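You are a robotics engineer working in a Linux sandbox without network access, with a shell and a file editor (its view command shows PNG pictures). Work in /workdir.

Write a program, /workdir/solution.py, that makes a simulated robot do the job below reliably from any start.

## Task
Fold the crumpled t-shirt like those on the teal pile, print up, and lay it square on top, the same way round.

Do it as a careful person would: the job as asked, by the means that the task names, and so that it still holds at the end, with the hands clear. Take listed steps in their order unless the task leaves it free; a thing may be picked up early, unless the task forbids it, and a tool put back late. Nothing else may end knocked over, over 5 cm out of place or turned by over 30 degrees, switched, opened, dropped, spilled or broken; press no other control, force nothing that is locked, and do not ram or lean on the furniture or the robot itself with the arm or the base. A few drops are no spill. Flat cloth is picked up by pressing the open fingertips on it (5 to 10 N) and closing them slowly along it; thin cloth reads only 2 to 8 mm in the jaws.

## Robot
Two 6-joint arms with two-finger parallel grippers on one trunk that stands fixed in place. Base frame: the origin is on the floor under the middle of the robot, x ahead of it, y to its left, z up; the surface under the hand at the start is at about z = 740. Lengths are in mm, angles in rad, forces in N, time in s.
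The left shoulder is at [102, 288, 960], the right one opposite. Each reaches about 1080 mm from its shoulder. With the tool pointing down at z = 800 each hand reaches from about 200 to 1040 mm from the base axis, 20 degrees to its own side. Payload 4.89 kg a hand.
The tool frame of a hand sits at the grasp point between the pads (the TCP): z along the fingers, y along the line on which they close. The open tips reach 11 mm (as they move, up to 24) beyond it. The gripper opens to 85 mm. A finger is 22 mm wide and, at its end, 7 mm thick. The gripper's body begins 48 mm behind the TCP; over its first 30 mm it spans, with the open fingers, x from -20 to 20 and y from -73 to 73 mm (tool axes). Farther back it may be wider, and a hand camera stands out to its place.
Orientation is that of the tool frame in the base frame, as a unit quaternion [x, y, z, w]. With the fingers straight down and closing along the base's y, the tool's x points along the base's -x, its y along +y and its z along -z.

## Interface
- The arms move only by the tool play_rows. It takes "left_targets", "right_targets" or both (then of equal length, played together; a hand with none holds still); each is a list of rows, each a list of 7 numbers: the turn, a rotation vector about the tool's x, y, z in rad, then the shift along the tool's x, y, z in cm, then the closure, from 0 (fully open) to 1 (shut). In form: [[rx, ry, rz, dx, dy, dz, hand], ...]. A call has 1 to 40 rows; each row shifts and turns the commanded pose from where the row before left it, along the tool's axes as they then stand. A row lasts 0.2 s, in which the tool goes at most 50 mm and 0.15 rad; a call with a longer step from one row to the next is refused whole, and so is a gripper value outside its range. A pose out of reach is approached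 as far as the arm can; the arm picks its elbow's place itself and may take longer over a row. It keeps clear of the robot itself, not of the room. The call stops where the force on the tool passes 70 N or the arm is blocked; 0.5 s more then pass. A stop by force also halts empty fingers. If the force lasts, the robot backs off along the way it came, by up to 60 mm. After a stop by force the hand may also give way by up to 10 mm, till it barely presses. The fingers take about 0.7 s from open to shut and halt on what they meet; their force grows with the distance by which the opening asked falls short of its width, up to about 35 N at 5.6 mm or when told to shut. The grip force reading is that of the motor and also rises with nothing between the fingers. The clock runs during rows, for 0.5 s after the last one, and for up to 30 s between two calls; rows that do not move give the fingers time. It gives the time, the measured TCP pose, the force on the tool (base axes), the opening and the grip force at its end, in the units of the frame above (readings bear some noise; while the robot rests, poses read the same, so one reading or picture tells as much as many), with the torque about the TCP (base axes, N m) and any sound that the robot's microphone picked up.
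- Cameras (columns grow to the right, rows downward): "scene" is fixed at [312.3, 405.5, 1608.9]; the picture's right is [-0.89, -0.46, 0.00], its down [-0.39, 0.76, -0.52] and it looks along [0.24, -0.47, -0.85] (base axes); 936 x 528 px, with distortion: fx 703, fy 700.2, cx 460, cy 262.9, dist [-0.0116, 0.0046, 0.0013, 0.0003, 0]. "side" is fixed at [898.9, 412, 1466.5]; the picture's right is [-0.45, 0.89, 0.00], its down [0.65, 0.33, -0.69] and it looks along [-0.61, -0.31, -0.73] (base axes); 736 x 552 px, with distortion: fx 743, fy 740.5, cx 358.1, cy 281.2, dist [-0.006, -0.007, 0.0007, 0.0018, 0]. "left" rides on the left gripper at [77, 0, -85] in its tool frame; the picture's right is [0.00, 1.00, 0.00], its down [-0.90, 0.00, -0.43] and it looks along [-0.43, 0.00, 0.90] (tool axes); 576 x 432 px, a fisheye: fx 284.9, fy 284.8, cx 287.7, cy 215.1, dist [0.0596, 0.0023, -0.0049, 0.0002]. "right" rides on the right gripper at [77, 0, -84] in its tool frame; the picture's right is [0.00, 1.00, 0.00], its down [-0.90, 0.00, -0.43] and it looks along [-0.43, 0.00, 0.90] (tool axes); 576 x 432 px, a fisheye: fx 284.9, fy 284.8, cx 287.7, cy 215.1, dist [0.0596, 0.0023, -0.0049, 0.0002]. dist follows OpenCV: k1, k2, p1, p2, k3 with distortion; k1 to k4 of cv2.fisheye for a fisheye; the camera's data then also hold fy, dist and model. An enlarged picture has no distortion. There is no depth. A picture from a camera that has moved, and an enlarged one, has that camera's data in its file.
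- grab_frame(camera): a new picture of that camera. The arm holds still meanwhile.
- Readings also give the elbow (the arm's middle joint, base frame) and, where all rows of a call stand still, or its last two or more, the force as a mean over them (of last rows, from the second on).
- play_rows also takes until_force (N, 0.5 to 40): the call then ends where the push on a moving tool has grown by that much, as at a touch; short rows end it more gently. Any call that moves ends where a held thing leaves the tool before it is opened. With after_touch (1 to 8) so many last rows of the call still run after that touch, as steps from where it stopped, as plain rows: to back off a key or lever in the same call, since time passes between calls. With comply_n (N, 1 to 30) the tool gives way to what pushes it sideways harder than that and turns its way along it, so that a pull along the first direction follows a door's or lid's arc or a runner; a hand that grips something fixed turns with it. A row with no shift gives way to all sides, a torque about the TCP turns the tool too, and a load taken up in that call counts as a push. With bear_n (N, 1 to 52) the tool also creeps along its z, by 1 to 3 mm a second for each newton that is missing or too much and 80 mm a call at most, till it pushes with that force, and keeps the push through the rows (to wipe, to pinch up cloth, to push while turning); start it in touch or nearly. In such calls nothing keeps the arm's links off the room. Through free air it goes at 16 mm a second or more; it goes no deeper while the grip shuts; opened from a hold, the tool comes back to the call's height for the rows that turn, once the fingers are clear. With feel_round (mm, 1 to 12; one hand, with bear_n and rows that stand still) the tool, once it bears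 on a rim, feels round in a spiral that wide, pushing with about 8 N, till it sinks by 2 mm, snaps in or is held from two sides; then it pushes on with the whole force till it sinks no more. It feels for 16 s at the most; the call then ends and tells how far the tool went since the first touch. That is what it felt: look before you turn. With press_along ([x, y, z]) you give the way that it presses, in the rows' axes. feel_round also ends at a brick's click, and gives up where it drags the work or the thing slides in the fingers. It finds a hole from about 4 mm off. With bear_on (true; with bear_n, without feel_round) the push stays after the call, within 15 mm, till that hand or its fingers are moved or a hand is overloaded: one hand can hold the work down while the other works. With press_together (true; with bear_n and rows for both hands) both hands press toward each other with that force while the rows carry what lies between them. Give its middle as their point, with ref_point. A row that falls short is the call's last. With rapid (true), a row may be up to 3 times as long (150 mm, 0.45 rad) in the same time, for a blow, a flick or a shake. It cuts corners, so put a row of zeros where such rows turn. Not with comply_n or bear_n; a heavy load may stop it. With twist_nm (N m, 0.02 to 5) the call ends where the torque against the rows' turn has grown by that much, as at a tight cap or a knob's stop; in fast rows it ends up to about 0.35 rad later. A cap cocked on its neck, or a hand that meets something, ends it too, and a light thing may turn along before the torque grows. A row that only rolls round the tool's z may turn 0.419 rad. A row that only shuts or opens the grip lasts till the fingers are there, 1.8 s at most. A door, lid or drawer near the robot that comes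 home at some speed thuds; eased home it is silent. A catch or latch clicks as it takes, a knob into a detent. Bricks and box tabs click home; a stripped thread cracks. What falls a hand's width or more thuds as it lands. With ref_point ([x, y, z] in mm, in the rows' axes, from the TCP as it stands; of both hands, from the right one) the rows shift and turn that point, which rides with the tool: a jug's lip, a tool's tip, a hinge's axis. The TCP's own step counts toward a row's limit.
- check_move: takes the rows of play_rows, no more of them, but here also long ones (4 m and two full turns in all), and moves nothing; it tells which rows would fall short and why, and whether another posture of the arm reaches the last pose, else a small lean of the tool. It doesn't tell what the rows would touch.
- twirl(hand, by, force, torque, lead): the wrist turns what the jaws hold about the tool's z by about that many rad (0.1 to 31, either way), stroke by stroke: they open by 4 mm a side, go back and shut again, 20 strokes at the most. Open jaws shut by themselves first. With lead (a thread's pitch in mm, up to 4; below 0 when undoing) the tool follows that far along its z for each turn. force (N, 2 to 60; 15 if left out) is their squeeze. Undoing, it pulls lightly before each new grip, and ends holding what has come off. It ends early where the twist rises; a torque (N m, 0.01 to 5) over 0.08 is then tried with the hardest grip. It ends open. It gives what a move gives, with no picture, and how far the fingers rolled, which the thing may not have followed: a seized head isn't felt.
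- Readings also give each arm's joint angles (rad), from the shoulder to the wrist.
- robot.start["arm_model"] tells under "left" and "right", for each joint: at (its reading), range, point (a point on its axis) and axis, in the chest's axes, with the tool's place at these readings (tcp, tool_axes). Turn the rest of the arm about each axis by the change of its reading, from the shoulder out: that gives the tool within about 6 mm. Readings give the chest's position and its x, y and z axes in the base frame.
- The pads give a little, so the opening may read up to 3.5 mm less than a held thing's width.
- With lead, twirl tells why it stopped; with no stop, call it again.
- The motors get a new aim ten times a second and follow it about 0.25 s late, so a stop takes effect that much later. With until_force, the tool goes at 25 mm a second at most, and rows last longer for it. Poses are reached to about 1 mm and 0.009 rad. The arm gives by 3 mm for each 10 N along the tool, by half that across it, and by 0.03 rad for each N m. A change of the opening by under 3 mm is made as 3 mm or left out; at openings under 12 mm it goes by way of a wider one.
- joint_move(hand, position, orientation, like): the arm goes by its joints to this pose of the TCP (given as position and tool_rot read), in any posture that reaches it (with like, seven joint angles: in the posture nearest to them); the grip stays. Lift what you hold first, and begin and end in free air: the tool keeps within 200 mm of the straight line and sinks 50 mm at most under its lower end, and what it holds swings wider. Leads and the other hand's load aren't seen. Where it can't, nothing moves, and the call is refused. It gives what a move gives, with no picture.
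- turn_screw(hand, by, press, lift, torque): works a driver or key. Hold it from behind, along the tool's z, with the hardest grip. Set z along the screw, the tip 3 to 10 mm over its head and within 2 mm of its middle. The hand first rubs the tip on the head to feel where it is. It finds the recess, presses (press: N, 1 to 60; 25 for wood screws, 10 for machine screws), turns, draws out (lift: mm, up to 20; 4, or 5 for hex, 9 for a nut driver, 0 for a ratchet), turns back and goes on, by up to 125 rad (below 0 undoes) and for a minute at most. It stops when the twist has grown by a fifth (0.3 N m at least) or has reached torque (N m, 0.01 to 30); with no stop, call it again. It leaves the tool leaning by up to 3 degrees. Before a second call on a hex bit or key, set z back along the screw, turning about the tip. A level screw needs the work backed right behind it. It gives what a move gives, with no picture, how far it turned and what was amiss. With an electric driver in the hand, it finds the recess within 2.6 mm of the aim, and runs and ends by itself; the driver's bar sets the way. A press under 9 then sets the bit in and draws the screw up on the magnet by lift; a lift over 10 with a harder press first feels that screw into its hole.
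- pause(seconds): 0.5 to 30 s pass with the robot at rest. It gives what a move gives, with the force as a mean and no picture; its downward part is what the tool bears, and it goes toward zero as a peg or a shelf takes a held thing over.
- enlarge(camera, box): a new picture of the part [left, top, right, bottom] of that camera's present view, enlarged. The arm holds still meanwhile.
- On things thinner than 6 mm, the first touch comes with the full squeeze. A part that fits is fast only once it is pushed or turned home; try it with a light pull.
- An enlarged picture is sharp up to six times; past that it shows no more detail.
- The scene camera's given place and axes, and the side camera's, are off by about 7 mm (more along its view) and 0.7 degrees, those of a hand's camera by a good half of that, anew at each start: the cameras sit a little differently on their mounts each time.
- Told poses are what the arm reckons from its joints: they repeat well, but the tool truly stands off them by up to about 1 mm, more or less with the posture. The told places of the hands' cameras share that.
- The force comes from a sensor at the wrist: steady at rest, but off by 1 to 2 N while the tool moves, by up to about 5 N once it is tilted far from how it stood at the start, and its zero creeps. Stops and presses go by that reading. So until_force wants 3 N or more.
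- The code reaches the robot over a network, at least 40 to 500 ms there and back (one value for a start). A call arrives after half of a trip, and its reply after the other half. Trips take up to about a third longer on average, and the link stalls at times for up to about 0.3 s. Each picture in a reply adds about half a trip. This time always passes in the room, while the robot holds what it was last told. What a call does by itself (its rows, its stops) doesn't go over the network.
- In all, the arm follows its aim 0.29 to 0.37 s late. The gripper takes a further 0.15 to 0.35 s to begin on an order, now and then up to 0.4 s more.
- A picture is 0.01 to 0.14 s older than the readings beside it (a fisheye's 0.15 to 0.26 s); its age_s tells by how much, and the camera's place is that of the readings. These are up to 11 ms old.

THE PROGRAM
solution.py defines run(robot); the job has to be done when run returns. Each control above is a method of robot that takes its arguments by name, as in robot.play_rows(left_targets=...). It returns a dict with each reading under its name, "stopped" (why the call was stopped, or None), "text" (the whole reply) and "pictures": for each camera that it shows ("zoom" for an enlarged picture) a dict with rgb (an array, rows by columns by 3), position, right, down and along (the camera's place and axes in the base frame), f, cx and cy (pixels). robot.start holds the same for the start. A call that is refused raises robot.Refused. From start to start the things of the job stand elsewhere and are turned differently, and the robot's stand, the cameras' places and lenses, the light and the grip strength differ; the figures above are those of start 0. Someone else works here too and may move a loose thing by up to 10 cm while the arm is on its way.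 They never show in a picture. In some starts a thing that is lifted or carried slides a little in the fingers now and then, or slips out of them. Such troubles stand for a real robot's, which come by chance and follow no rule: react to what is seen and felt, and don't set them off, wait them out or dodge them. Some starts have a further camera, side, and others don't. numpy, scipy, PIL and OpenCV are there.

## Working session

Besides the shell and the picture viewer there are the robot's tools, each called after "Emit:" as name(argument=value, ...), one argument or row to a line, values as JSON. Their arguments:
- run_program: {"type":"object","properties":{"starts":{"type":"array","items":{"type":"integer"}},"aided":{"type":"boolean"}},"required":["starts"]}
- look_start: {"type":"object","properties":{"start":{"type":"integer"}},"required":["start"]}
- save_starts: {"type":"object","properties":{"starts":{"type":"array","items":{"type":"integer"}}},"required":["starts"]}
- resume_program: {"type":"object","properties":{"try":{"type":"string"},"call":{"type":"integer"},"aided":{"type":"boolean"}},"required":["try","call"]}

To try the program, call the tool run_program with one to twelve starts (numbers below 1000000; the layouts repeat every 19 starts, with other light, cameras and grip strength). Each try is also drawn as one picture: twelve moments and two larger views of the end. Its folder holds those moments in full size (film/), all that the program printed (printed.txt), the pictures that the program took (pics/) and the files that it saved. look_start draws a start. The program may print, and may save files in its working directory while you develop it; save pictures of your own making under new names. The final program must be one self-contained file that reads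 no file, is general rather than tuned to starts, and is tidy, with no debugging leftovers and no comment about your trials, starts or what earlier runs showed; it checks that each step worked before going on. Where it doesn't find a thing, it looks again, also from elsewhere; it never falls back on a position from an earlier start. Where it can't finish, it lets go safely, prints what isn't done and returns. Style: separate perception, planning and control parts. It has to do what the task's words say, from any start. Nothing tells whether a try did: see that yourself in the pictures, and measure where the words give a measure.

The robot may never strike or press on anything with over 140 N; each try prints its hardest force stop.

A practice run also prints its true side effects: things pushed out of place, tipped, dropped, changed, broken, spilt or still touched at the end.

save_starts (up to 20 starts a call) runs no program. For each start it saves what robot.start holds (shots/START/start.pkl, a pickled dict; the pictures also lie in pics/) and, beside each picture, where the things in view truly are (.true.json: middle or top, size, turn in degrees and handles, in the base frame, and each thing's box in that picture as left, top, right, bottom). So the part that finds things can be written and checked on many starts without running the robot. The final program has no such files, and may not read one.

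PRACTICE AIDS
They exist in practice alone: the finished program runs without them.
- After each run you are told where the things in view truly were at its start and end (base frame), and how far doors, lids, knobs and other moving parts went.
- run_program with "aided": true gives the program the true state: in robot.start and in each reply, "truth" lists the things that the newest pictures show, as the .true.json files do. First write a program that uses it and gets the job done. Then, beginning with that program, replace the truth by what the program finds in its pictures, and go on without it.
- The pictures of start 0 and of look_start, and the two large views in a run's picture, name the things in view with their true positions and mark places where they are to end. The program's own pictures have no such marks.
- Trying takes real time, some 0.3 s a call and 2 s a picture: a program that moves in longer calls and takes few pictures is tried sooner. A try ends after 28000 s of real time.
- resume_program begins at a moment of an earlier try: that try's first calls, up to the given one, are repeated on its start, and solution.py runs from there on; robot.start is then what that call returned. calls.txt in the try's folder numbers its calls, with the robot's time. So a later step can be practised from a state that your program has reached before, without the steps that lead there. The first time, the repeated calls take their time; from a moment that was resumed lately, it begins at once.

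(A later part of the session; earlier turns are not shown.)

```bash
cd /workdir; cat src/f_job.py
```

```text
# --------------------------------------------------------------------------
# The job
# --------------------------------------------------------------------------

TIP = fingertip(0)
ROUNDS = 48                               # looks at the loose shirt, each followed by one step
OPENINGS = 4                              # in a row, before the shirt is drawn out anew
STRIP_WIDTHS = np.array([286.0, 262.0])   # between the side folds, at the collar and at the hem
FOLD_LEVEL = 381.0                        # from the collar to where the last fold is pinched
BAY = 60.0                                # how far from its stand at the hem the pile is turned
SHIRT_HEIGHT = 20.0                       # of a folded shirt


class Bench:
    """The table and the pile on it: finds them, looks at them and moves the pile about."""

    def __init__(self, hands):
        self.hands, self.paths = hands, hands.paths
        self.room = None
        self.home = None                        # where the pile belongs
        self.park = None                        # where it waits while the shirt is spread
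        self.under = Frame(np.zeros(2), 0.0)    # the pile's frame as seen from the print on top
        self.top = None                         # the frame and outline of the top shirt as last seen

    def note(self, **changes):
        self.room = self.paths.room = self.room._replace(**changes)

    def survey(self):
        for middle in (0, -250, 250):
            pictures = []
            for pitch in (0.35, 0.75):
                self.hands.travel({hand: view_pose((400, middle + SIDE[hand] * 330, z), pitch) for hand in HANDS}
                                  for z in (1480, 1400, 1300))
                pictures += self.hands.pictures(HANDS)
            patches = Plan(pictures, (100, -1400), (1500, 1400)).patches()
            for patch in sorted(patches, key=lambda p: -boxiness(p))[:2]:
                try:
                    pile, top = measure_pile(self.close_pictures(patch.centre), patch.centre)
                    if top < TABLE + 12 or pile.length > 480:
                        raise Trouble("that is not the pile")
                    self.room = self.paths.room = measure_room(pictures, pile, top)
                    self.home = self.park = pile
                    return
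                except Trouble as trouble:
                    print(f"Looking again: {trouble}.")
        raise Trouble("the pile and its table were not found")

    def close_pictures(self, near):
        """Two pictures of a place by one hand, with the other hand out of the way."""
        hand, pictures = HANDS[int(near[1] < 0)], []
        aside = view_pose((400, -SIDE[hand] * 450, 1400), 0.5)
        for y in near[1] - SIDE[hand] * np.array([220, -20] if abs(near[1]) > 280 else [60, -180]):
            self.hands.travel({hand: view_pose((x, y, 1270), math.atan2(near[0] - x, 500) + 0.2), OTHER[hand]: aside}
                              for x in np.maximum(near[0] - [60, 140, 220], 330))
            pictures += self.hands.pictures([hand])
        return pictures

    def top_shirt(self, height):
        """The frame of the shirt on top of the pile, and the patch of cloth there."""
        near = self.room.pile.centre()
        return locate_print(self.close_pictures(near), near, height)

    def find_pile(self):
        self.top = self.top_shirt(self.room.pile_top - 4)
        self.note(pile=self.room.pile._replace(frame=self.top[0].absolute(self.under)))
        return self.room.pile

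    def check_pile(self):
        """Finds the waiting pile again. Where someone else has put it is its place from then on."""
        left = self.room.pile
        if norm(self.find_pile().centre() - left.centre()) > 25 and self.park is self.home:
            self.home = self.park = self.room.pile

    def count_in(self, under):
        """A new shirt is on top, from whose frame the pile's is `under`."""
        self.under = under
        self.note(pile_top=self.room.pile_top + SHIRT_HEIGHT)

    def count_out(self):
        self.under = Frame(np.zeros(2), 0.0)
        self.note(pile_top=self.room.pile_top - SHIRT_HEIGHT)

    def look(self, middle, hands=HANDS):
        """The plan of the table, seen from above a y."""
        room, offset = self.room, 240 * (len(hands) - 1)
        x = np.clip(room.front + 130, 330, 450)
        self.hands.travel({hand: view_pose((x, share * middle + SIDE[hand] * offset, z),
                                           math.atan2(room.front - 60 - x, z - TABLE) + 0.72) for hand in hands}
                          for z in (1480, 1400, 1300) for share in (1, 0.7, 0.3))
        return Plan(self.hands.pictures(hands), (room.front - 12, room.right), (room.back, room.left))

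    def loose_shirt(self, y, hands=HANDS):
        """The plan and the cloth beside the pile, looking first at `y` and then from elsewhere."""
        for middle in (y, self.middle() - 200, self.middle() + 200):
            plan = self.look(middle, hands)
            shown = plan.cloth[(self.room.pile.distance(plan.grid) < -20) & plan.seen]
            if len(hands) == 2 and (~shown).sum() * CELL ** 2 > 5000:
                self.check_pile()
            patches = plan.patches(self.room.pile.distance(plan.grid) > 30)
            if patches:
                return plan, patches[0]
        return None, None

    def side(self):
        """+1 where the pile waits on the left of the shirt, -1 on the right."""
        return 1 if self.park.centre()[1] > (self.room.left + self.room.right) / 2 else -1

    def cramped(self):
        """Whether the table ends too soon on the left for both hands to reach a pile on the shirt's right."""
        return self.side() < 0 and self.room.left < 540

    def free(self):
        """The ends of the table's free part, from right to left."""
        edge = self.park.centre()[1] - self.side() * 180
        return (self.room.right, edge) if self.side() > 0 else (edge, self.room.left)

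    def middle(self):
        """The y at which both hands best work on the free part of the table."""
        right, left = self.free()
        return np.clip(0, right + 410, left - 400)

    def lane(self):
        """Where the shirt is to lie once its sides are folded: along the table, its hem toward the pile."""
        room, width = self.room, STRIP_WIDTHS[0]
        y = np.clip(330, room.right + 985, room.left - 350) if self.side() < 0 else min(-390, room.left - 685)
        return Block(None, width, LENGTH).placed((max(room.front + 30, 380) + width / 2, y), math.pi * (self.side() < 0))

    @contextmanager
    def handling_pile(self):
        """Lets the hands come close to the pile."""
        self.paths.room = self.room._replace(pile_top=TABLE)
        try:
            yield
        finally:
            self.paths.room = self.room

    def slide_pile(self, y):
        for _ in range(3):
            pile = self.room.pile
            if abs(y - pile.centre()[1]) < 15:
                return
            with self.handling_pile():
                legs = self.hands.begin(self.paths.exact(pushes(pile, y)))
                self.hands.lower(legs)
                (hand, start), = legs[1].items()
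                try:
                    self.hands.move(legs[2:3], 25)
                finally:
                    way = self.hands.poses()[hand].point[1] - start.point[1]
                    self.room = self.room._replace(pile=pile.moved([0, way - np.clip(way, -RUN_UP, RUN_UP)]))
                self.hands.move(legs[3:], SLOW)

    def turn_pile(self, goal):
        pile = self.room.pile
        with self.handling_pile():
            legs = self.hands.begin(self.paths.exact(turns(pile, goal)))
            self.hands.lower(legs)
            held = self.hands.clamp(legs[2])
            grip = frame_between(held).relative(pile.frame)
            grip.origin[0] = 0
            grip = grip._replace(angle=0.0)
            try:
                self.hands.move([held] + carried(held, pile._replace(frame=frame_between(held).absolute(grip)), goal), 30)
            finally:
                self.room = self.room._replace(pile=pile._replace(frame=frame_between(self.hands.poses()).absolute(grip)))
            self.hands.move(legs[-2:], SLOW)

    def fetch_pile(self, strip):
        """Brings the pile to the hem of a shirt whose sides are folded, the same way round; gives it as seen there.

        The hands feel where it stands crosswise. The camera's error along that line is also the error with which
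        it showed the pile lengthwise before the turn."""
        self.check_pile()
        stand = self.room.pile._replace(frame=strip.frame.absolute(Frame([0, strip.length + 22], 0)))
        self.slide_pile(stand.centre()[1] + self.side() * BAY)
        lengthwise = self.find_pile().frame.vector([0, 1])
        self.turn_pile(stand)
        held = self.room.pile
        seen = held.placed(self.find_pile().centre(), held.frame.angle)
        error = held.frame.vector([held.frame.local(seen.centre())[0], 0])
        felt = held.moved(held.frame.vector([0, -dot(error, lengthwise)]))
        if norm(felt.centre() - seen.centre()) > 25:
            return self.room.pile
        self.note(pile=felt)
        return seen

    def return_pile(self, goal):
        """Takes the pile to its own or its waiting place, until it is seen to stand there."""
        for _ in range(3):
            pile = self.room.pile
            if abs(wrap(pile.frame.angle - goal.frame.angle)) > 0.15 or abs(pile.centre()[0] - goal.centre()[0]) > 20:
                bays = pile.centre()[1] + self.side() * BAY * (not pile.upright()), self.side() * 120
                for y in bays:
                    if any(self.paths.exact(turns(self.room.pile, goal.at_y(y)))):
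                        break
                    self.slide_pile(bays[1])
                self.turn_pile(goal.at_y(y))
            self.slide_pile(goal.centre()[1])
            pile = self.find_pile()
            if norm(pile.centre() - goal.centre()) < 25 and abs(wrap(pile.frame.angle - goal.frame.angle)) < 0.15:
                return
        raise Trouble("the pile is not back at its place")


class Job:
    """Looks at the shirt, takes the step that its state calls for, and looks again."""

    def __init__(self, robot):
        self.hands = Hands(robot)
        self.paths = self.hands.paths
        self.bench = Bench(self.hands)
        self.tried = Counter()
        self.pile_out = False   # the pile has left its waiting place
        self.stacked = False    # the shirt lies well on it

    def order(self):
        """The hand on the side of the collar and the hand on the side of the hem."""
        return HANDS[::-self.bench.side()]

    # Opening the shirt out

    def pair_choices(self, hold, hang, care):
        """Poses for pinching a hold from which the cloth can be lifted to hang."""
        spots, now = dict(zip(self.order(), hold.spots)), self.hands.poses()
        turn = wrap(math.pi / 2 - heading(spots["left"].point - spots["right"].point))
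        choices = pinch_choices(self.paths, spots, turn, care) if abs(turn) < 2 else []
        usable = (poses for _, poses in choices
                  if self.paths.first(now, approaches(now, poses)) and self.paths.first(poses, lifts(poses, *hang)))
        return list(itertools.islice(usable, 1))

    def spreading(self, depth):
        """Where cloth that hangs so far is to hang before it is spread, and the x at which it is to end."""
        room = self.bench.room
        end = min(max(room.front - 60, 360) + depth, room.back - 80)
        return (max(end - depth - 130, 320), self.bench.middle(), TABLE + depth + TIP + 40), end

    def spread(self, most, depth, low=None):
        """Hangs the cloth taut between both hands and drags it flat onto the table, away from the robot."""
        hang, end = self.spreading(depth)
        self.hands.go(lifts(self.hands.poses(), *hang, low), BRISK, halt=bool(low))
        self.hands.stretch(most, 3)
        line = line_of(self.hands.poses()).eased(10)
        self.hands.go(([turned.at(x - 50, hang[1], TABLE + 70), turned.at(x, hang[1], TABLE + 40)]
                       for x in end - np.arange(0, 300, 25) for turned in (line, line.straight())), CALM)
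        self.hands.release(HANDS)

    def hang(self, hand, y):
        """Lifts the shirt clear of the table with one hand, as near to a y as that hand gets; gives the place."""
        room, other = self.bench.room, OTHER[hand]
        x, now = np.clip(room.front + 280, 520, 680), self.hands.poses()
        rest = {other: Pose(vec(330, max(SIDE[other] * 620, room.right + 230), 1300), tool_axes(), FULL_GAP)}
        self.hands.go(([{hand: Pose(now[hand].point + rise * UP), **rest},
                        {hand: Pose(vec(x - nearer, y + SIDE[hand] * along, TABLE + 850), tool_axes())}]
                       for rise in (100, 0) for along in range(0, 1100, 60) for nearer in (0, 80)), FAST)
        return x, self.hands.poses()[hand].point[1]

    def draw_out(self, hand):
        """Hangs the shirt from one hand, lays it out long, takes its lowest end too and spreads it.

        Where that end was not got, it may have been drawn onto the pile: the next stroke is then shorter."""
        bench, other, side = self.bench, OTHER[hand], SIDE[hand]
        x, first = self.hang(hand, bench.free()[side < 0] + side * 110)
        last = np.clip(first + side * 830, bench.room.right + 250, bench.room.left + 60)
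        self.hands.go(([{hand: Pose(vec(x, last - side * short, TABLE + 100), tool_axes())}]
                       for short in np.arange(0, 300, 60) + 240 * (self.tried["tail"] % 2)), BRISK)
        self.tried["tail"] += 1
        held = self.hands.poses()[hand].point[:2]
        patch = bench.loose_shirt(held[1] - side * 650, [other])[1]
        if not patch:
            raise Trouble("the shirt's free end is not in view")
        self.hands.pinch(poses for _, poses in pinch_choices(self.paths, {other: tail_spot(patch, held)}))
        self.tried["tail"] = 0
        self.spread(860, 500)

    def open_out(self, side):
        """Hangs the shirt from one side and spreads it; this also turns it over."""
        hold = side.seam_hold()
        choices = hold and self.pair_choices(hold, self.spreading(hold.depth)[0], care=2.5)
        if choices:
            self.report("opening the shirt out")
            self.hands.pinch(choices)
            self.spread(hold.span + 60, hold.depth, None if side.hem else self.order()[1])
        return bool(choices)

    def change_sides(self):
        """Holds the shirt up in the left hand while the right one slides the pile to the table's left end."""
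        bench = self.bench
        self.hang("left", bench.room.left - 110)
        bench.park = bench.home.at_y(bench.room.left - 150)
        self.pile_out = True
        bench.slide_pile(bench.park.centre()[1])
        self.pile_out = False

    # Folding

    def fold_sides(self, side):
        """Lifts one side fold, so that its flap falls behind, and lays the rest down in a zigzag."""
        hold = side.fold_hold(0.86 - 0.003 * self.tried["look"])
        if not hold:
            return False
        lane, widths = self.bench.lane(), dict(zip(self.order(), STRIP_WIDTHS + 11))
        x, y = lane.frame.point([0, LENGTH - hold.span / 2])
        left, right = (hold.spots[self.order().index(hand)].point for hand in HANDS)
        way = np.sign(dot(across(right - left), side.patch.centre - left))
        hang = x - way * (hold.depth - 1.5 * lane.width + 80), y, TABLE + hold.depth + TIP + 30
        choices = self.pair_choices(hold, hang, care=4)
        if not choices:
            return False
        self.report("folding the sides under")
        self.hands.pinch(choices)
        self.hands.go(lifts(self.hands.poses(), *hang), BRISK)
        self.hands.stretch(hold.span + 40, 4)
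        self.hands.settle()
        line = line_of(self.hands.poses()).eased(4)
        self.hands.move([{hand: line.at(x + way * (width / 2 + 10), y, TABLE + width + TIP + 20)[hand]
                          for hand, width in widths.items()}], 30)
        self.hands.go(([{hand: line.eased(slack).at(x - way * (width / 2 - 20), y, TABLE + 38, way * tilt)[hand]
                         for hand, width in widths.items()} for slack in (0, 22)] for tilt in (0.8, 0.4, 0)), 40)
        self.hands.release(HANDS)
        self.tried["sides"] += 1
        return True

    def roll(self, spots):
        """Takes a shirt with folded sides by its middle and draws it over its own hem onto the pile."""
        pile, top = self.bench.room.pile, self.bench.room.pile_top
        self.hands.pinch(roll_choices(self.paths, spots, pile, top))
        self.hands.move([shifted(self.hands.poses(), 25 * UP)], 25)
        self.hands.stretch(0, 2.5)
        now = self.hands.poses()
        legs = tow_legs(self.paths, now, roll_stops(fingertips(now), pile, top))
        self.hands.go([legs] if legs else [], 46)
        self.hands.set_gaps(HANDS, [30])
        now, ahead = self.hands.poses(), vec(pile.frame.vector([0, 1]), 0)
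        self.hands.go(([shifted(now, wipe * ahead - 6 * UP), shifted(now, wipe * ahead + 70 * UP)]
                       for wipe in (40, 20, 0)), 30)

    def stack(self, strip, patch):
        """Folds a shirt whose sides are neatly folded onto the pile, and keeps it there if it lies well."""
        bench = self.bench
        self.report("fetching the pile and folding the shirt onto it")
        self.pile_out = True
        pile = bench.fetch_pile(strip)
        self.roll(cross_spots(patch, strip, FOLD_LEVEL))
        frame, patch = bench.top_shirt(bench.room.pile_top + SHIRT_HEIGHT - 4)
        self.tried["stack"] += 1
        if not stacking_flaw(pile, frame, patch) <= self.leniency("stack"):
            raise Trouble("the shirt does not lie square on the pile")
        bench.count_in(frame.relative(pile.frame))
        self.stacked = True

    def deliver(self):
        """Takes the pile back to its place and makes sure that the shirt still lies well on it."""
        bench = self.bench
        self.report("putting the pile back")
        bench.return_pile(bench.home)
        bench.park = bench.home
        if stacking_flaw(bench.room.pile, *bench.top) > 0.3 + self.leniency("stack"):
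            bench.count_out()
            self.stacked = False
            raise Trouble("the shirt has shifted on the pile")
        self.report("done")

    # Deciding

    def leniency(self, what):
        """The fault that may pass, which grows slowly with the attempts."""
        return 1 + 0.04 * max(self.tried[what] - 1, 0) ** 2

    def report(self, doing):
        print(f"{self.hands.state['clock']:.0f} s: {doing}.")

    def step(self):
        bench = self.bench
        plan, patch = bench.loose_shirt(bench.middle())
        if not patch:
            return self.clear_pile()
        self.tried["look"] += 1
        strip, flaw = measure_strip(plan, patch, STRIP_WIDTHS.mean())
        if flaw <= self.leniency("sides"):
            return self.stack(strip, patch)
        match = Match(patch, plan.squares(patch))
        sides = [Side(match, sign) for sign in (1, -1)] if match.quality > 500 and not bench.cramped() else []
        sides.sort(key=lambda side: match.frame.vector([side.sign, 0])[0])
        if any(map(self.fold_sides, sides)):
            return
        self.tried["open"] += 1
        if self.tried["open"] <= OPENINGS and not any(side.twisted() for side in sides[:1]):
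            if any(map(self.open_out, sides)):
                return
        self.tried["open"] = 0
        self.report("drawing the shirt out")
        hand = self.take_tip(plan, patch, sides)
        if bench.cramped() and hand == "left":
            self.change_sides()
        self.draw_out(hand)

    def take_tip(self, plan, patch, sides):
        """Pinches an end of the shirt, if it can with the hand on whose side that end belongs; gives the hand."""
        collar, hem = self.order()
        grasps = [(collar, side.cuff) for side in sides if side.cuff]
        grasps += [(hem, side.corner) for side in sides if side.hem and side.corner]
        grasps += [(collar, side.neck) for side in sides if side.neck]
        grasps += [(collar if is_cuff(patch, tip) else hem, tip) for tip in loose_tips(plan, patch)]
        if self.bench.cramped():
            grasps = [("left", tip) for _, tip in grasps]
        missed = self.tried["tip"] % 4
        self.tried["tip"] += 1
        grasps = grasps[missed:] + grasps[:missed]
        grasps += [(OTHER[hand], tip) for hand, tip in grasps]
        self.hands.pinch(poses for hand, tip in grasps
                         for _, poses in pinch_choices(self.paths, {hand: on_table(tip_spot(tip, 14), self.bench.room)}))
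        self.tried["tip"] = 0
        return self.hands.holding()[0]

    def set_aside(self, hand):
        """Lets the shirt down from one hand at the far end of the table's free part."""
        bench = self.bench
        x, y = self.hang(hand, bench.lane().frame.point([0, 220])[1])
        self.hands.move([{hand: Pose(vec(x, y, TABLE + 130), tool_axes())}], BRISK)
        self.hands.release([hand])

    def clear_pile(self):
        """Takes the shirt off the pile, if it lies on it or in its way."""
        bench, room = self.bench, self.bench.room
        plan = bench.look((room.pile.centre()[1] + bench.middle()) / 2)
        patches = plan.patches(room.pile.distance(plan.grid) > 30)
        if patches and room.pile.distance(patches[0].outline).min() > 60:
            return
        tips = loose_tips(plan, patches[0]) if patches else []
        grasps = [(on_table(tip_spot(tip, 22), room), TABLE) for tip in tips if room.pile.distance(tip[0]) > 100]
        grasps += [(top_spot(room.pile, self.tried["top"]), room.pile_top + SHIRT_HEIGHT)]
        self.tried["top"] += 1
        self.hands.pinch(poses for spot, floor in grasps for hand in self.order()
                         for _, poses in pinch_choices(self.paths, {hand: spot}, floor=floor))
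        self.tried["top"] = 0
        self.set_aside(self.hands.holding()[0])

    def let_go(self):
        """Frees the hands. The shirt is left only where it lies on the free part of the table."""
        self.hands.settle()
        now, (right, left) = self.hands.poses(), self.bench.free()
        for hand in self.hands.holding():
            _, y, z = now[hand].point
            if z > TABLE + 150 or not right < y < left:
                self.hands.set_gaps([OTHER[hand]], [FULL_GAP])
                return self.set_aside(hand)
        self.hands.release(HANDS)

    def recover(self):
        """Gets on from a failed step: frees the hands, and clears and puts back a pile that was fetched in vain."""
        self.let_go()
        if self.stacked:
            self.bench.find_pile()
        elif self.pile_out:
            self.clear_pile()
            self.bench.find_pile()
            self.bench.return_pile(self.bench.park)
            self.pile_out = False

    def work(self):
        self.bench.survey()
        troubled = False
        for _ in range(ROUNDS):
            try:
                if troubled:
                    self.recover()
                if not self.stacked:
                    self.step()
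                if self.stacked:
                    return self.deliver()
                troubled = False
            except FAULTS as fault:
                print(f"Trying again: {fault}.")
                troubled = True
        self.give_up()
        raise Trouble("the pile is not back at its place" if self.stacked else "the shirt is not folded on the pile")

    def give_up(self):
        """Lets go, puts the pile back and raises the hands, each as far as it can be done."""
        bench = self.bench
        for action in (self.recover, lambda: bench.return_pile(bench.home), lambda: self.hands.release(HANDS)):
            with suppress(*FAULTS):
                action()


def run(robot):
    try:
        Job(robot).work()
    except FAULTS as fault:
        print(f"Not done: {fault}.")
```

```bash
cd /workdir; cat src/d_plans.py
```

```text
# --------------------------------------------------------------------------
# Planning: where to take the cloth
# --------------------------------------------------------------------------

Spot = namedtuple("Spot", "point closing")     # a place to pinch, and the line on which the fingers close
Hold = namedtuple("Hold", "spots span depth")  # two spots, the cloth between them and how far it hangs

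NECK, SHOULDER, CUFF, HEM_CORNER = HALF_OUTLINE[[2, 4, 5, 8]]
REACH = CUFF[0]
FOLD_LINE = np.array([134.0, 128.0])   # from the middle of the shirt, at the collar and at the hem
PINCH_GAP = 48.0
ROLL_HEIGHT = 190.0   # low enough for both ends of the shirt to stay on the table
RUN_UP = 27.0         # how far a hand goes before it pushes the pile
ROLL_DRIFT = 6.0      # how much farther from the robot than the hands the folded shirt comes to lie
FOLD_LIP = 10.0       # how far inside the end of the pile the fingertips let go of the last fold


def tip_spot(tip, inset):
    return Spot(tip[0] + inset * tip[1], tip[1])


def on_table(spot, room):
    """The nearest spot at which no fingertip goes over the table's edge."""
    return spot._replace(point=np.clip(spot.point, [room.front + 36, room.right], [room.back, room.left - 36]))


def edge_spot(patch, frame, local, inward):
    """The first spot, going inward near a point of the shirt, where both fingertips stand on the cloth."""
    inward = frame.vector(unit(vec(inward)))
    line = frame.point(local) + np.arange(-20, 60)[:, None] * inward
    finger = (PINCH_GAP / 2 + 4) * across(inward)
    depths = np.minimum(patch.depth(line + finger), patch.depth(line - finger))
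    return Spot(line[np.argmax(depths >= min(15, depths.max()))], across(inward))


class Side:
    """What shows of one side of a matched shirt: the frames of its shoulder and hem, and its jutting points."""

    def __init__(self, match, sign):
        self.match, self.patch, self.sign = match, match.patch, sign
        self.shoulder = match.part(vec(170 * sign, 45), 180)
        self.hem = match.part(HEM_CORNER * [sign, 1], 150)
        self.corner = self.tip_near(self.hem or match.frame, HEM_CORNER, 40 if self.hem else 130)
        self.cuff = self.shoulder and self.tip_near(self.shoulder, CUFF, 40)
        self.neck = match.print_up and self.tip_near(match.frame, NECK, 40)

    def tip_near(self, frame, local, radius):
        point = frame.point(local * [self.sign, 1])
        return next((tip for tip in self.patch.tips() if norm(tip[0] - point) < radius), None)

    def twisted(self):
        """Whether front and back have shifted against each other: a pleat then shortens and splays the side."""
        if not (self.shoulder and self.hem):
            return False
        corner = HEM_CORNER * [self.sign, 1]
        return dot(self.shoulder.local(self.hem.point(corner)) - corner, vec(self.sign, -1)) > 48

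    def seam_spot(self):
        """A spot on the fold of the side seam near the hem, where one pinch takes both front and back."""
        patch, frame = self.patch, self.hem or self.shoulder
        out, down = (frame.local(patch.outline) * [self.sign, 1]).T
        seam = (patch.normals @ frame.vector([self.sign, 0]) > 0.88) & (abs(out - HEM_CORNER[0]) < 120) & (down > 400)
        end = down[seam].max(initial=0)
        near = seam & (abs(end - (36 if self.hem else 65) - down) < 26)
        if near.sum() < 5 or end < LENGTH - 75:
            return None
        edge, inward = patch.outline[near].mean(0), -unit(patch.normals[near].mean(0))
        return Spot(edge + 10 * inward, across(inward)) if patch.depth(edge + 150 * inward) > 0 else None

    def seam_hold(self):
        """Shoulder and hem end of the side seam: the shirt hangs open from them."""
        bottom = self.shoulder and (self.seam_spot() or self.corner and tip_spot(self.corner, 28))
        if not bottom:
            return None
        top = edge_spot(self.patch, self.shoulder, SHOULDER * [self.sign, 1], [-0.4 * self.sign, 0.9])
        return Hold([top, bottom], norm(HEM_CORNER - SHOULDER), SHOULDER[0] + REACH)

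    def fold_hold(self, flatness):
        """Both ends of the side fold of a shirt that lies flat and print up."""
        if not (self.shoulder and self.hem and self.match.print_up and self.patch.area > 0.75 * SHIRT.area):
            return None
        if self.twisted() or self.match.flatness(self.sign, self.shoulder) < flatness:
            return None
        first, last = FOLD_LINE + [0, np.clip(0.6 * self.print_shift(), -14, 14)]
        top, bottom = vec(self.sign * first, np.interp(first, *HALF_OUTLINE[:6].T)), vec(self.sign * last, LENGTH)
        return Hold([edge_spot(self.patch, self.shoulder, top, [0, 1]), edge_spot(self.patch, self.hem, bottom, [0, -1])],
                    norm(bottom - top), first + REACH)

    def print_shift(self):
        """How much nearer to this side the print lies than the outline has it."""
        square = self.match.squares[self.sign < 0]
        if square is None:
            return 0.0
        ends = self.shoulder.point([self.sign * 135, 30]), self.hem.point([self.sign * 135, LENGTH])
        return 135 - PRINT_PITCH / 2 - abs(dot(square - ends[0], across(unit(ends[1] - ends[0]))))


def cross_spots(patch, strip, level):
    """Spots on both long edges of a shirt with folded sides, so far from its collar."""
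    return [edge_spot(patch, strip.frame, [side * strip.width / 2, level], [-side, 0]) for side in (1, -1)]


def loose_tips(plan, patch):
    """The jutting points of loose cloth: first those that lie on the table, are sharp and hung lowest."""
    return sorted(patch.tips(), key=lambda tip: plan.parallax_at(tip[0]) / 60 - tip[2] + tip[0][0] / 300)


def is_cuff(patch, tip):
    """Whether a jutting point is one of the two corners of a sleeve's straight end."""
    return any(105 < norm(other[0] - tip[0]) < 175 and abs(dot(other[1], tip[1])) < 0.5
               and abs(patch.depth(np.linspace(other[0], tip[0], 8))).max() < 6 for other in patch.tips())


def top_spot(pile, attempt):
    """Where to feel for cloth that lies on the pile."""
    return Spot(pile.frame.point([(0, 110), (0, 260), (80, 180), (-80, 180)][attempt % 4]), pile.frame.vector([0, 1]))


def tail_spot(patch, held):
    """The end of a drawn-out bundle that is farthest from the hand that holds it."""
    end = patch.outline[norm(patch.outline - held).argmax()]
    return tip_spot((end, unit(patch.points[norm(patch.points - end) < 50].mean(0) - end)), 22)


# --------------------------------------------------------------------------
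# Planning: how the hands get there
# --------------------------------------------------------------------------

def fingertip(gap):
    """How far the fingertips stand beyond the TCP at this opening."""
    return 11 + 13 * (1 - (gap / FULL_GAP) ** 2.4)


def fingertips(poses):
    return {hand: pose.point + fingertip(pose.gap) * pose.axes[:, 2] for hand, pose in poses.items()}


def yaw_of(axes):
    return wrap(heading(axes[:, 1]) - math.pi / 2)


def view_pose(eye, pitch):
    """The open hand's pose whose camera stands at `eye` and looks `pitch` ahead of straight down."""
    axes = tool_axes(0, pitch - 0.44)
    return Pose(vec(eye) - axes @ [77, 0, -85], axes, FULL_GAP)


def best_poses(paths, options, gap):
    """From each hand's options (costs, points, axes), those that the arms can take at once, the best first."""
    usable = {}
    for hand, (costs, points, axes) in options.items():
        keep = paths.feasible(hand, points, axes)[1] & (paths.arms[hand].slack(points, axes) > 22) & (costs < np.inf)
        usable[hand] = costs[keep], points[keep], axes[keep], paths.arms[hand].solve(points, axes)[1][keep, 4:]
    costs, points, axes, spheres = zip(*usable.values())
    total = costs[0]
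    if len(options) == 2:
        apart = norm(spheres[0][:, None, :, None] - spheres[1][:, None]) - Arm.RADII[4:, None] - Arm.RADII[4:]
        apart = apart.min((2, 3))
        total = costs[0][:, None] + costs[1] + 0.02 * np.maximum(90 - apart, 0) + np.where(apart < 35, np.inf, 0)
    for flat in np.argsort(total, None)[:24]:
        if total.flat[flat] < np.inf:
            picks = zip(options, points, axes, np.unravel_index(flat, total.shape))
            yield total.flat[flat], {hand: Pose(p[k], a[k], gap) for hand, p, a, k in picks}


def pinch_options(paths, hand, spot, turn, care, floor):
    """Poses with both fingertips on a spot that stay comfortable after a turn."""
    skew, flip, tilt = (part.ravel() for part in np.meshgrid(
        np.arange(-5, 5) * math.pi / 10, [1, -1], np.arange(-5, 6) * 0.15))
    yaw = wrap(heading(spot.closing) + flip * math.pi / 2 + skew)
    axes = rotation(yaw[:, None] * UP) @ rotation(tilt[:, None] * [0, -1, 0]) @ tool_axes()
    points = vec(spot.point, floor) - fingertip(PINCH_GAP) * axes[..., 2] + 11 * abs(axes[:, 2, :1]) * UP
    joints, usable = paths.feasible(hand, points + 80 * UP, axes)
    costs = care * abs(skew) + 1.5 * abs(tilt) + 0.1 * abs(joints[:, 5]) + 0.2 * abs(yaw + turn)
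    return np.where(usable & (abs(yaw + turn) < 2.2), costs, np.inf), points, axes


def pinch_choices(paths, spots, turn=0.0, care=1.0, floor=TABLE):
    """Poses (hand -> Pose) for pinching the spots (hand -> Spot) at once, with their cost, the best first."""
    options = {hand: pinch_options(paths, hand, spot, turn, care, floor) for hand, spot in spots.items()}
    return list(best_poses(paths, options, PINCH_GAP))


def tow_legs(paths, poses, stops):
    """Legs that take two holding hands' fingertips through stops (hand -> point), as upright as they can be."""
    leans = np.array([[a, b, 0] for a, b in itertools.product(np.arange(-6, 7) * 0.15, repeat=2) if math.hypot(a, b) < 0.96])
    axes = {hand: rotation(leans) @ tool_axes(yaw_of(poses[hand].axes)) for hand in HANDS}
    legs = []
    for stop in stops:
        options = {hand: (norm(leans) ** 2 + norm(axes[hand][..., 2] - poses[hand].axes[:, 2]) ** 2,
                          stop[hand] - fingertip(0) * axes[hand][..., 2], axes[hand]) for hand in HANDS}
        found = paths.first(poses, ([leg] for _, leg in best_poses(paths, options, 0.0)))
        if not found:
            return None
        legs += found
        poses = found[0]
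    return legs


def shifted(poses, shift):
    return {hand: pose._replace(point=pose.point + shift) for hand, pose in poses.items()}


def approaches(now, poses):
    """Ways to hover over the poses: from above, or low from each hand's own side."""
    hover = shifted(poses, 30 * UP)
    yield [{hand: pose._replace(point=vec(pose.point[:2], np.clip(now[hand].point[2], *pose.point[2] + [50, 180])))
            for hand, pose in poses.items()}, hover]
    for spread in ((0, 200), (200, 0), (200, 200), (0, 350), (350, 0)) if len(poses) == 2 else ():
        yield [{hand: poses[hand]._replace(point=poses[hand].point + [0, SIDE[hand] * out, 130])
                for hand, out in zip(HANDS, spread)}, shifted(poses, 80 * UP), hover]


class Line(namedtuple("Line", "span yaws")):
    """Both hands side by side with cloth between them."""

    def straight(self):
        return self._replace(yaws=dict.fromkeys(HANDS, 0.0))

    def eased(self, slack):
        return self._replace(span=self.span - slack)

    def at(self, x, y, z, tilt=0.0, angle=0.0):
        """The poses with their middle at a place, facing the heading `angle` and tilted toward it."""
        half = self.span / 2 * across(direction(angle))
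        axes = rotation([0, 0, angle]) @ rotation([0, -tilt, 0])
        return {hand: Pose(vec(vec(x, y) + SIDE[hand] * half, z), axes @ tool_axes(self.yaws[hand])) for hand in HANDS}

    def steep(self, x, y, z, low, slope, lean):
        """The poses with the hand `low` at the height z and leaning out of the way of the cloth above it."""
        high, run = OTHER[low], self.span / 2 * math.cos(slope)
        return {low: Pose(vec(x, y + SIDE[low] * run, z), rotation([SIDE[high] * lean, 0, 0]) @ tool_axes(self.yaws[low])),
                high: Pose(vec(x, y + SIDE[high] * run, z + self.span * math.sin(slope)), tool_axes(self.yaws[high]))}


def line_of(poses):
    """Two holding hands as they will stand side by side."""
    apart = poses["left"].point - poses["right"].point
    turn = wrap(math.pi / 2 - heading(apart))
    return Line(norm(apart), {hand: np.clip(wrap(yaw_of(poses[hand].axes) + turn), -2.2, 2.2) for hand in HANDS})


def lifts(poses, x, y, z, low=None):
    """Ways for two hands to lift what they hold and to stand side by side at a place or a little ahead of it.

    Where a hand is named to stay `low`, the other one first rises above it: a flap on the cloth then slides off."""
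    line = line_of(poses)
    middle = np.clip((poses["left"].point + poses["right"].point)[:2] / 2, [450, -np.inf], [680, np.inf])
    lines = line, line.straight()
    if low:
        for slope, lean, turned in itertools.product((1.3, 1.05), (0.8, 0.45), lines):
            yield [shifted(poses, 30 * UP), turned.eased(5).steep(*middle, TABLE + 220, low, slope, lean), turned.at(x, y, z)]
    for ahead, rise, turned in itertools.product((0, 80), (300, 130), lines):
        yield [shifted(poses, 60 * UP), turned.eased(20).at(*middle, TABLE + rise), turned.at(x + ahead, y, z)]


def roll_stops(tips, pile, pile_top):
    """The way of two fingertips (hand -> point) that draw a shirt's middle over its hem and onto the pile."""
    first = np.mean(list(tips.values()), axis=0)[:2]
    last, half = pile.frame.point([0, pile.length - FOLD_LIP]) - [ROLL_DRIFT, 0], norm(tips["left"] - tips["right"]) / 2
    length, rise = norm(last - first), pile_top - TABLE
    profile = (30, 0.6 * ROLL_HEIGHT), (110, ROLL_HEIGHT), (length / 2, ROLL_HEIGHT), (length - 140, ROLL_HEIGHT), (length, rise + 26)
    stops = []
    for way, height in profile:
        share, stop = way / length, {}
        for hand, tip in tips.items():
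            end = last + pile.frame.vector([math.copysign(half, dot(tip[:2] - first, pile.frame.vector([1, 0]))), 0])
            stop[hand] = vec(tip[:2] + share * (end - tip[:2]), TABLE + height)
        stops.append(stop)
    return stops


def roll_choices(paths, spots, pile, pile_top):
    """Poses for pinching two spots from which the hands get to the pile, those that lean least first."""
    choices = []
    for order in (spots, spots[::-1]):
        stops = roll_stops({hand: spot.point for hand, spot in zip(HANDS, order)}, pile, pile_top)
        for cost, poses in pinch_choices(paths, dict(zip(HANDS, order)), care=4)[:4]:
            legs = tow_legs(paths, poses, stops)
            if legs:
                choices.append((cost + sum(4 * (1 + pose.axes[2, 2]) for pose in legs[-1].values()), poses))
    return [poses for _, poses in sorted(choices, key=lambda choice: choice[0])]


def beside(block, side, tilt, facing, along=0.0, clear=0.0):
    """Open fingertips side by side at the foot of a block's long side, leaning away from it."""
    axes = tool_axes(heading(block.frame.vector([facing, 0])), -tilt * side * facing)
    touch = block.frame.point([side * (block.width / 2 + 11 * math.cos(tilt) + clear), block.length / 2 - along])
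    return Pose(vec(touch, TABLE + 5 + 11 * abs(math.sin(tilt))) - fingertip(FULL_GAP) * axes[:, 2], axes, FULL_GAP)


def pushes(pile, y):
    """Ways for one hand to slide the pile to a y, or else a part of the way there."""
    if not pile.upright():
        pile = Block(None, pile.length + 10, pile.width).placed(pile.centre(), wrap(pile.frame.angle, math.pi) + math.pi / 2)
    way = y - pile.centre()[1]
    for share, tilt, hand in itertools.product((1, 0.5), np.arange(1, -6, -1) * 0.12, HANDS[::-1]):
        goal, facing = pile.moved([0, share * way]), -1 if tilt > -0.4 else 1
        first, home, last = ({hand: beside(block, -np.sign(way), tilt, facing, clear=clear)}
                             for block, clear in ((pile, 5 + RUN_UP), (goal, 5), (goal, 35)))
        yield [shifted(first, 130 * UP), shifted(first, 65 * UP), first, home, last, shifted(last, 130 * UP)]


def turns(pile, goal):
    """Ways for both hands to take the pile by its long sides and to turn it onto a block's place."""
    turn = wrap(goal.frame.angle - pile.frame.angle)
    facing = np.sign(math.cos(pile.frame.angle + turn / 2))
    leans = (0.12, 0.12), (0, 0.12), (0.12, 0), (0, 0), (-0.12, 0), (0, -0.12)
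    for tilts, along in itertools.product(leans, (0, 55, 110, -55)):
        near, held, last = ({hand: beside(block, SIDE[hand], tilt, facing, along, clear) for hand, tilt in zip(HANDS, tilts)}
                            for block, clear in ((pile, 30), (pile, 0), (goal, 30)))
        yield [shifted(near, 100 * UP), shifted(near, 65 * UP), near, held, *carried(held, pile, goal), last, shifted(last, 100 * UP)]


def frame_between(poses):
    """The frame midway between two hands, with its x toward the left one."""
    left, right = (point[:2] for point in map(fingertips(poses).get, HANDS))
    return Frame((left + right) / 2, heading(left - right))


def carried(poses, block, goal):
    """Legs that take two hands along with a block onto another's place; it turns where it stands upright."""
    turn, legs = wrap(goal.frame.angle - block.frame.angle), []
    for share in np.linspace(0, 1, 10)[1:]:
        way = share ** 3 if block.upright() else 1 - (1 - share) ** 3
        spin, centre = rotation(share * turn * UP), block.centre() + [share, way] * (goal.centre() - block.centre())
        legs.append({hand: Pose(vec(centre, 0) + spin @ (pose.point - vec(block.centre(), 0)), spin @ pose.axes)
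                     for hand, pose in poses.items()})
    return legs
```

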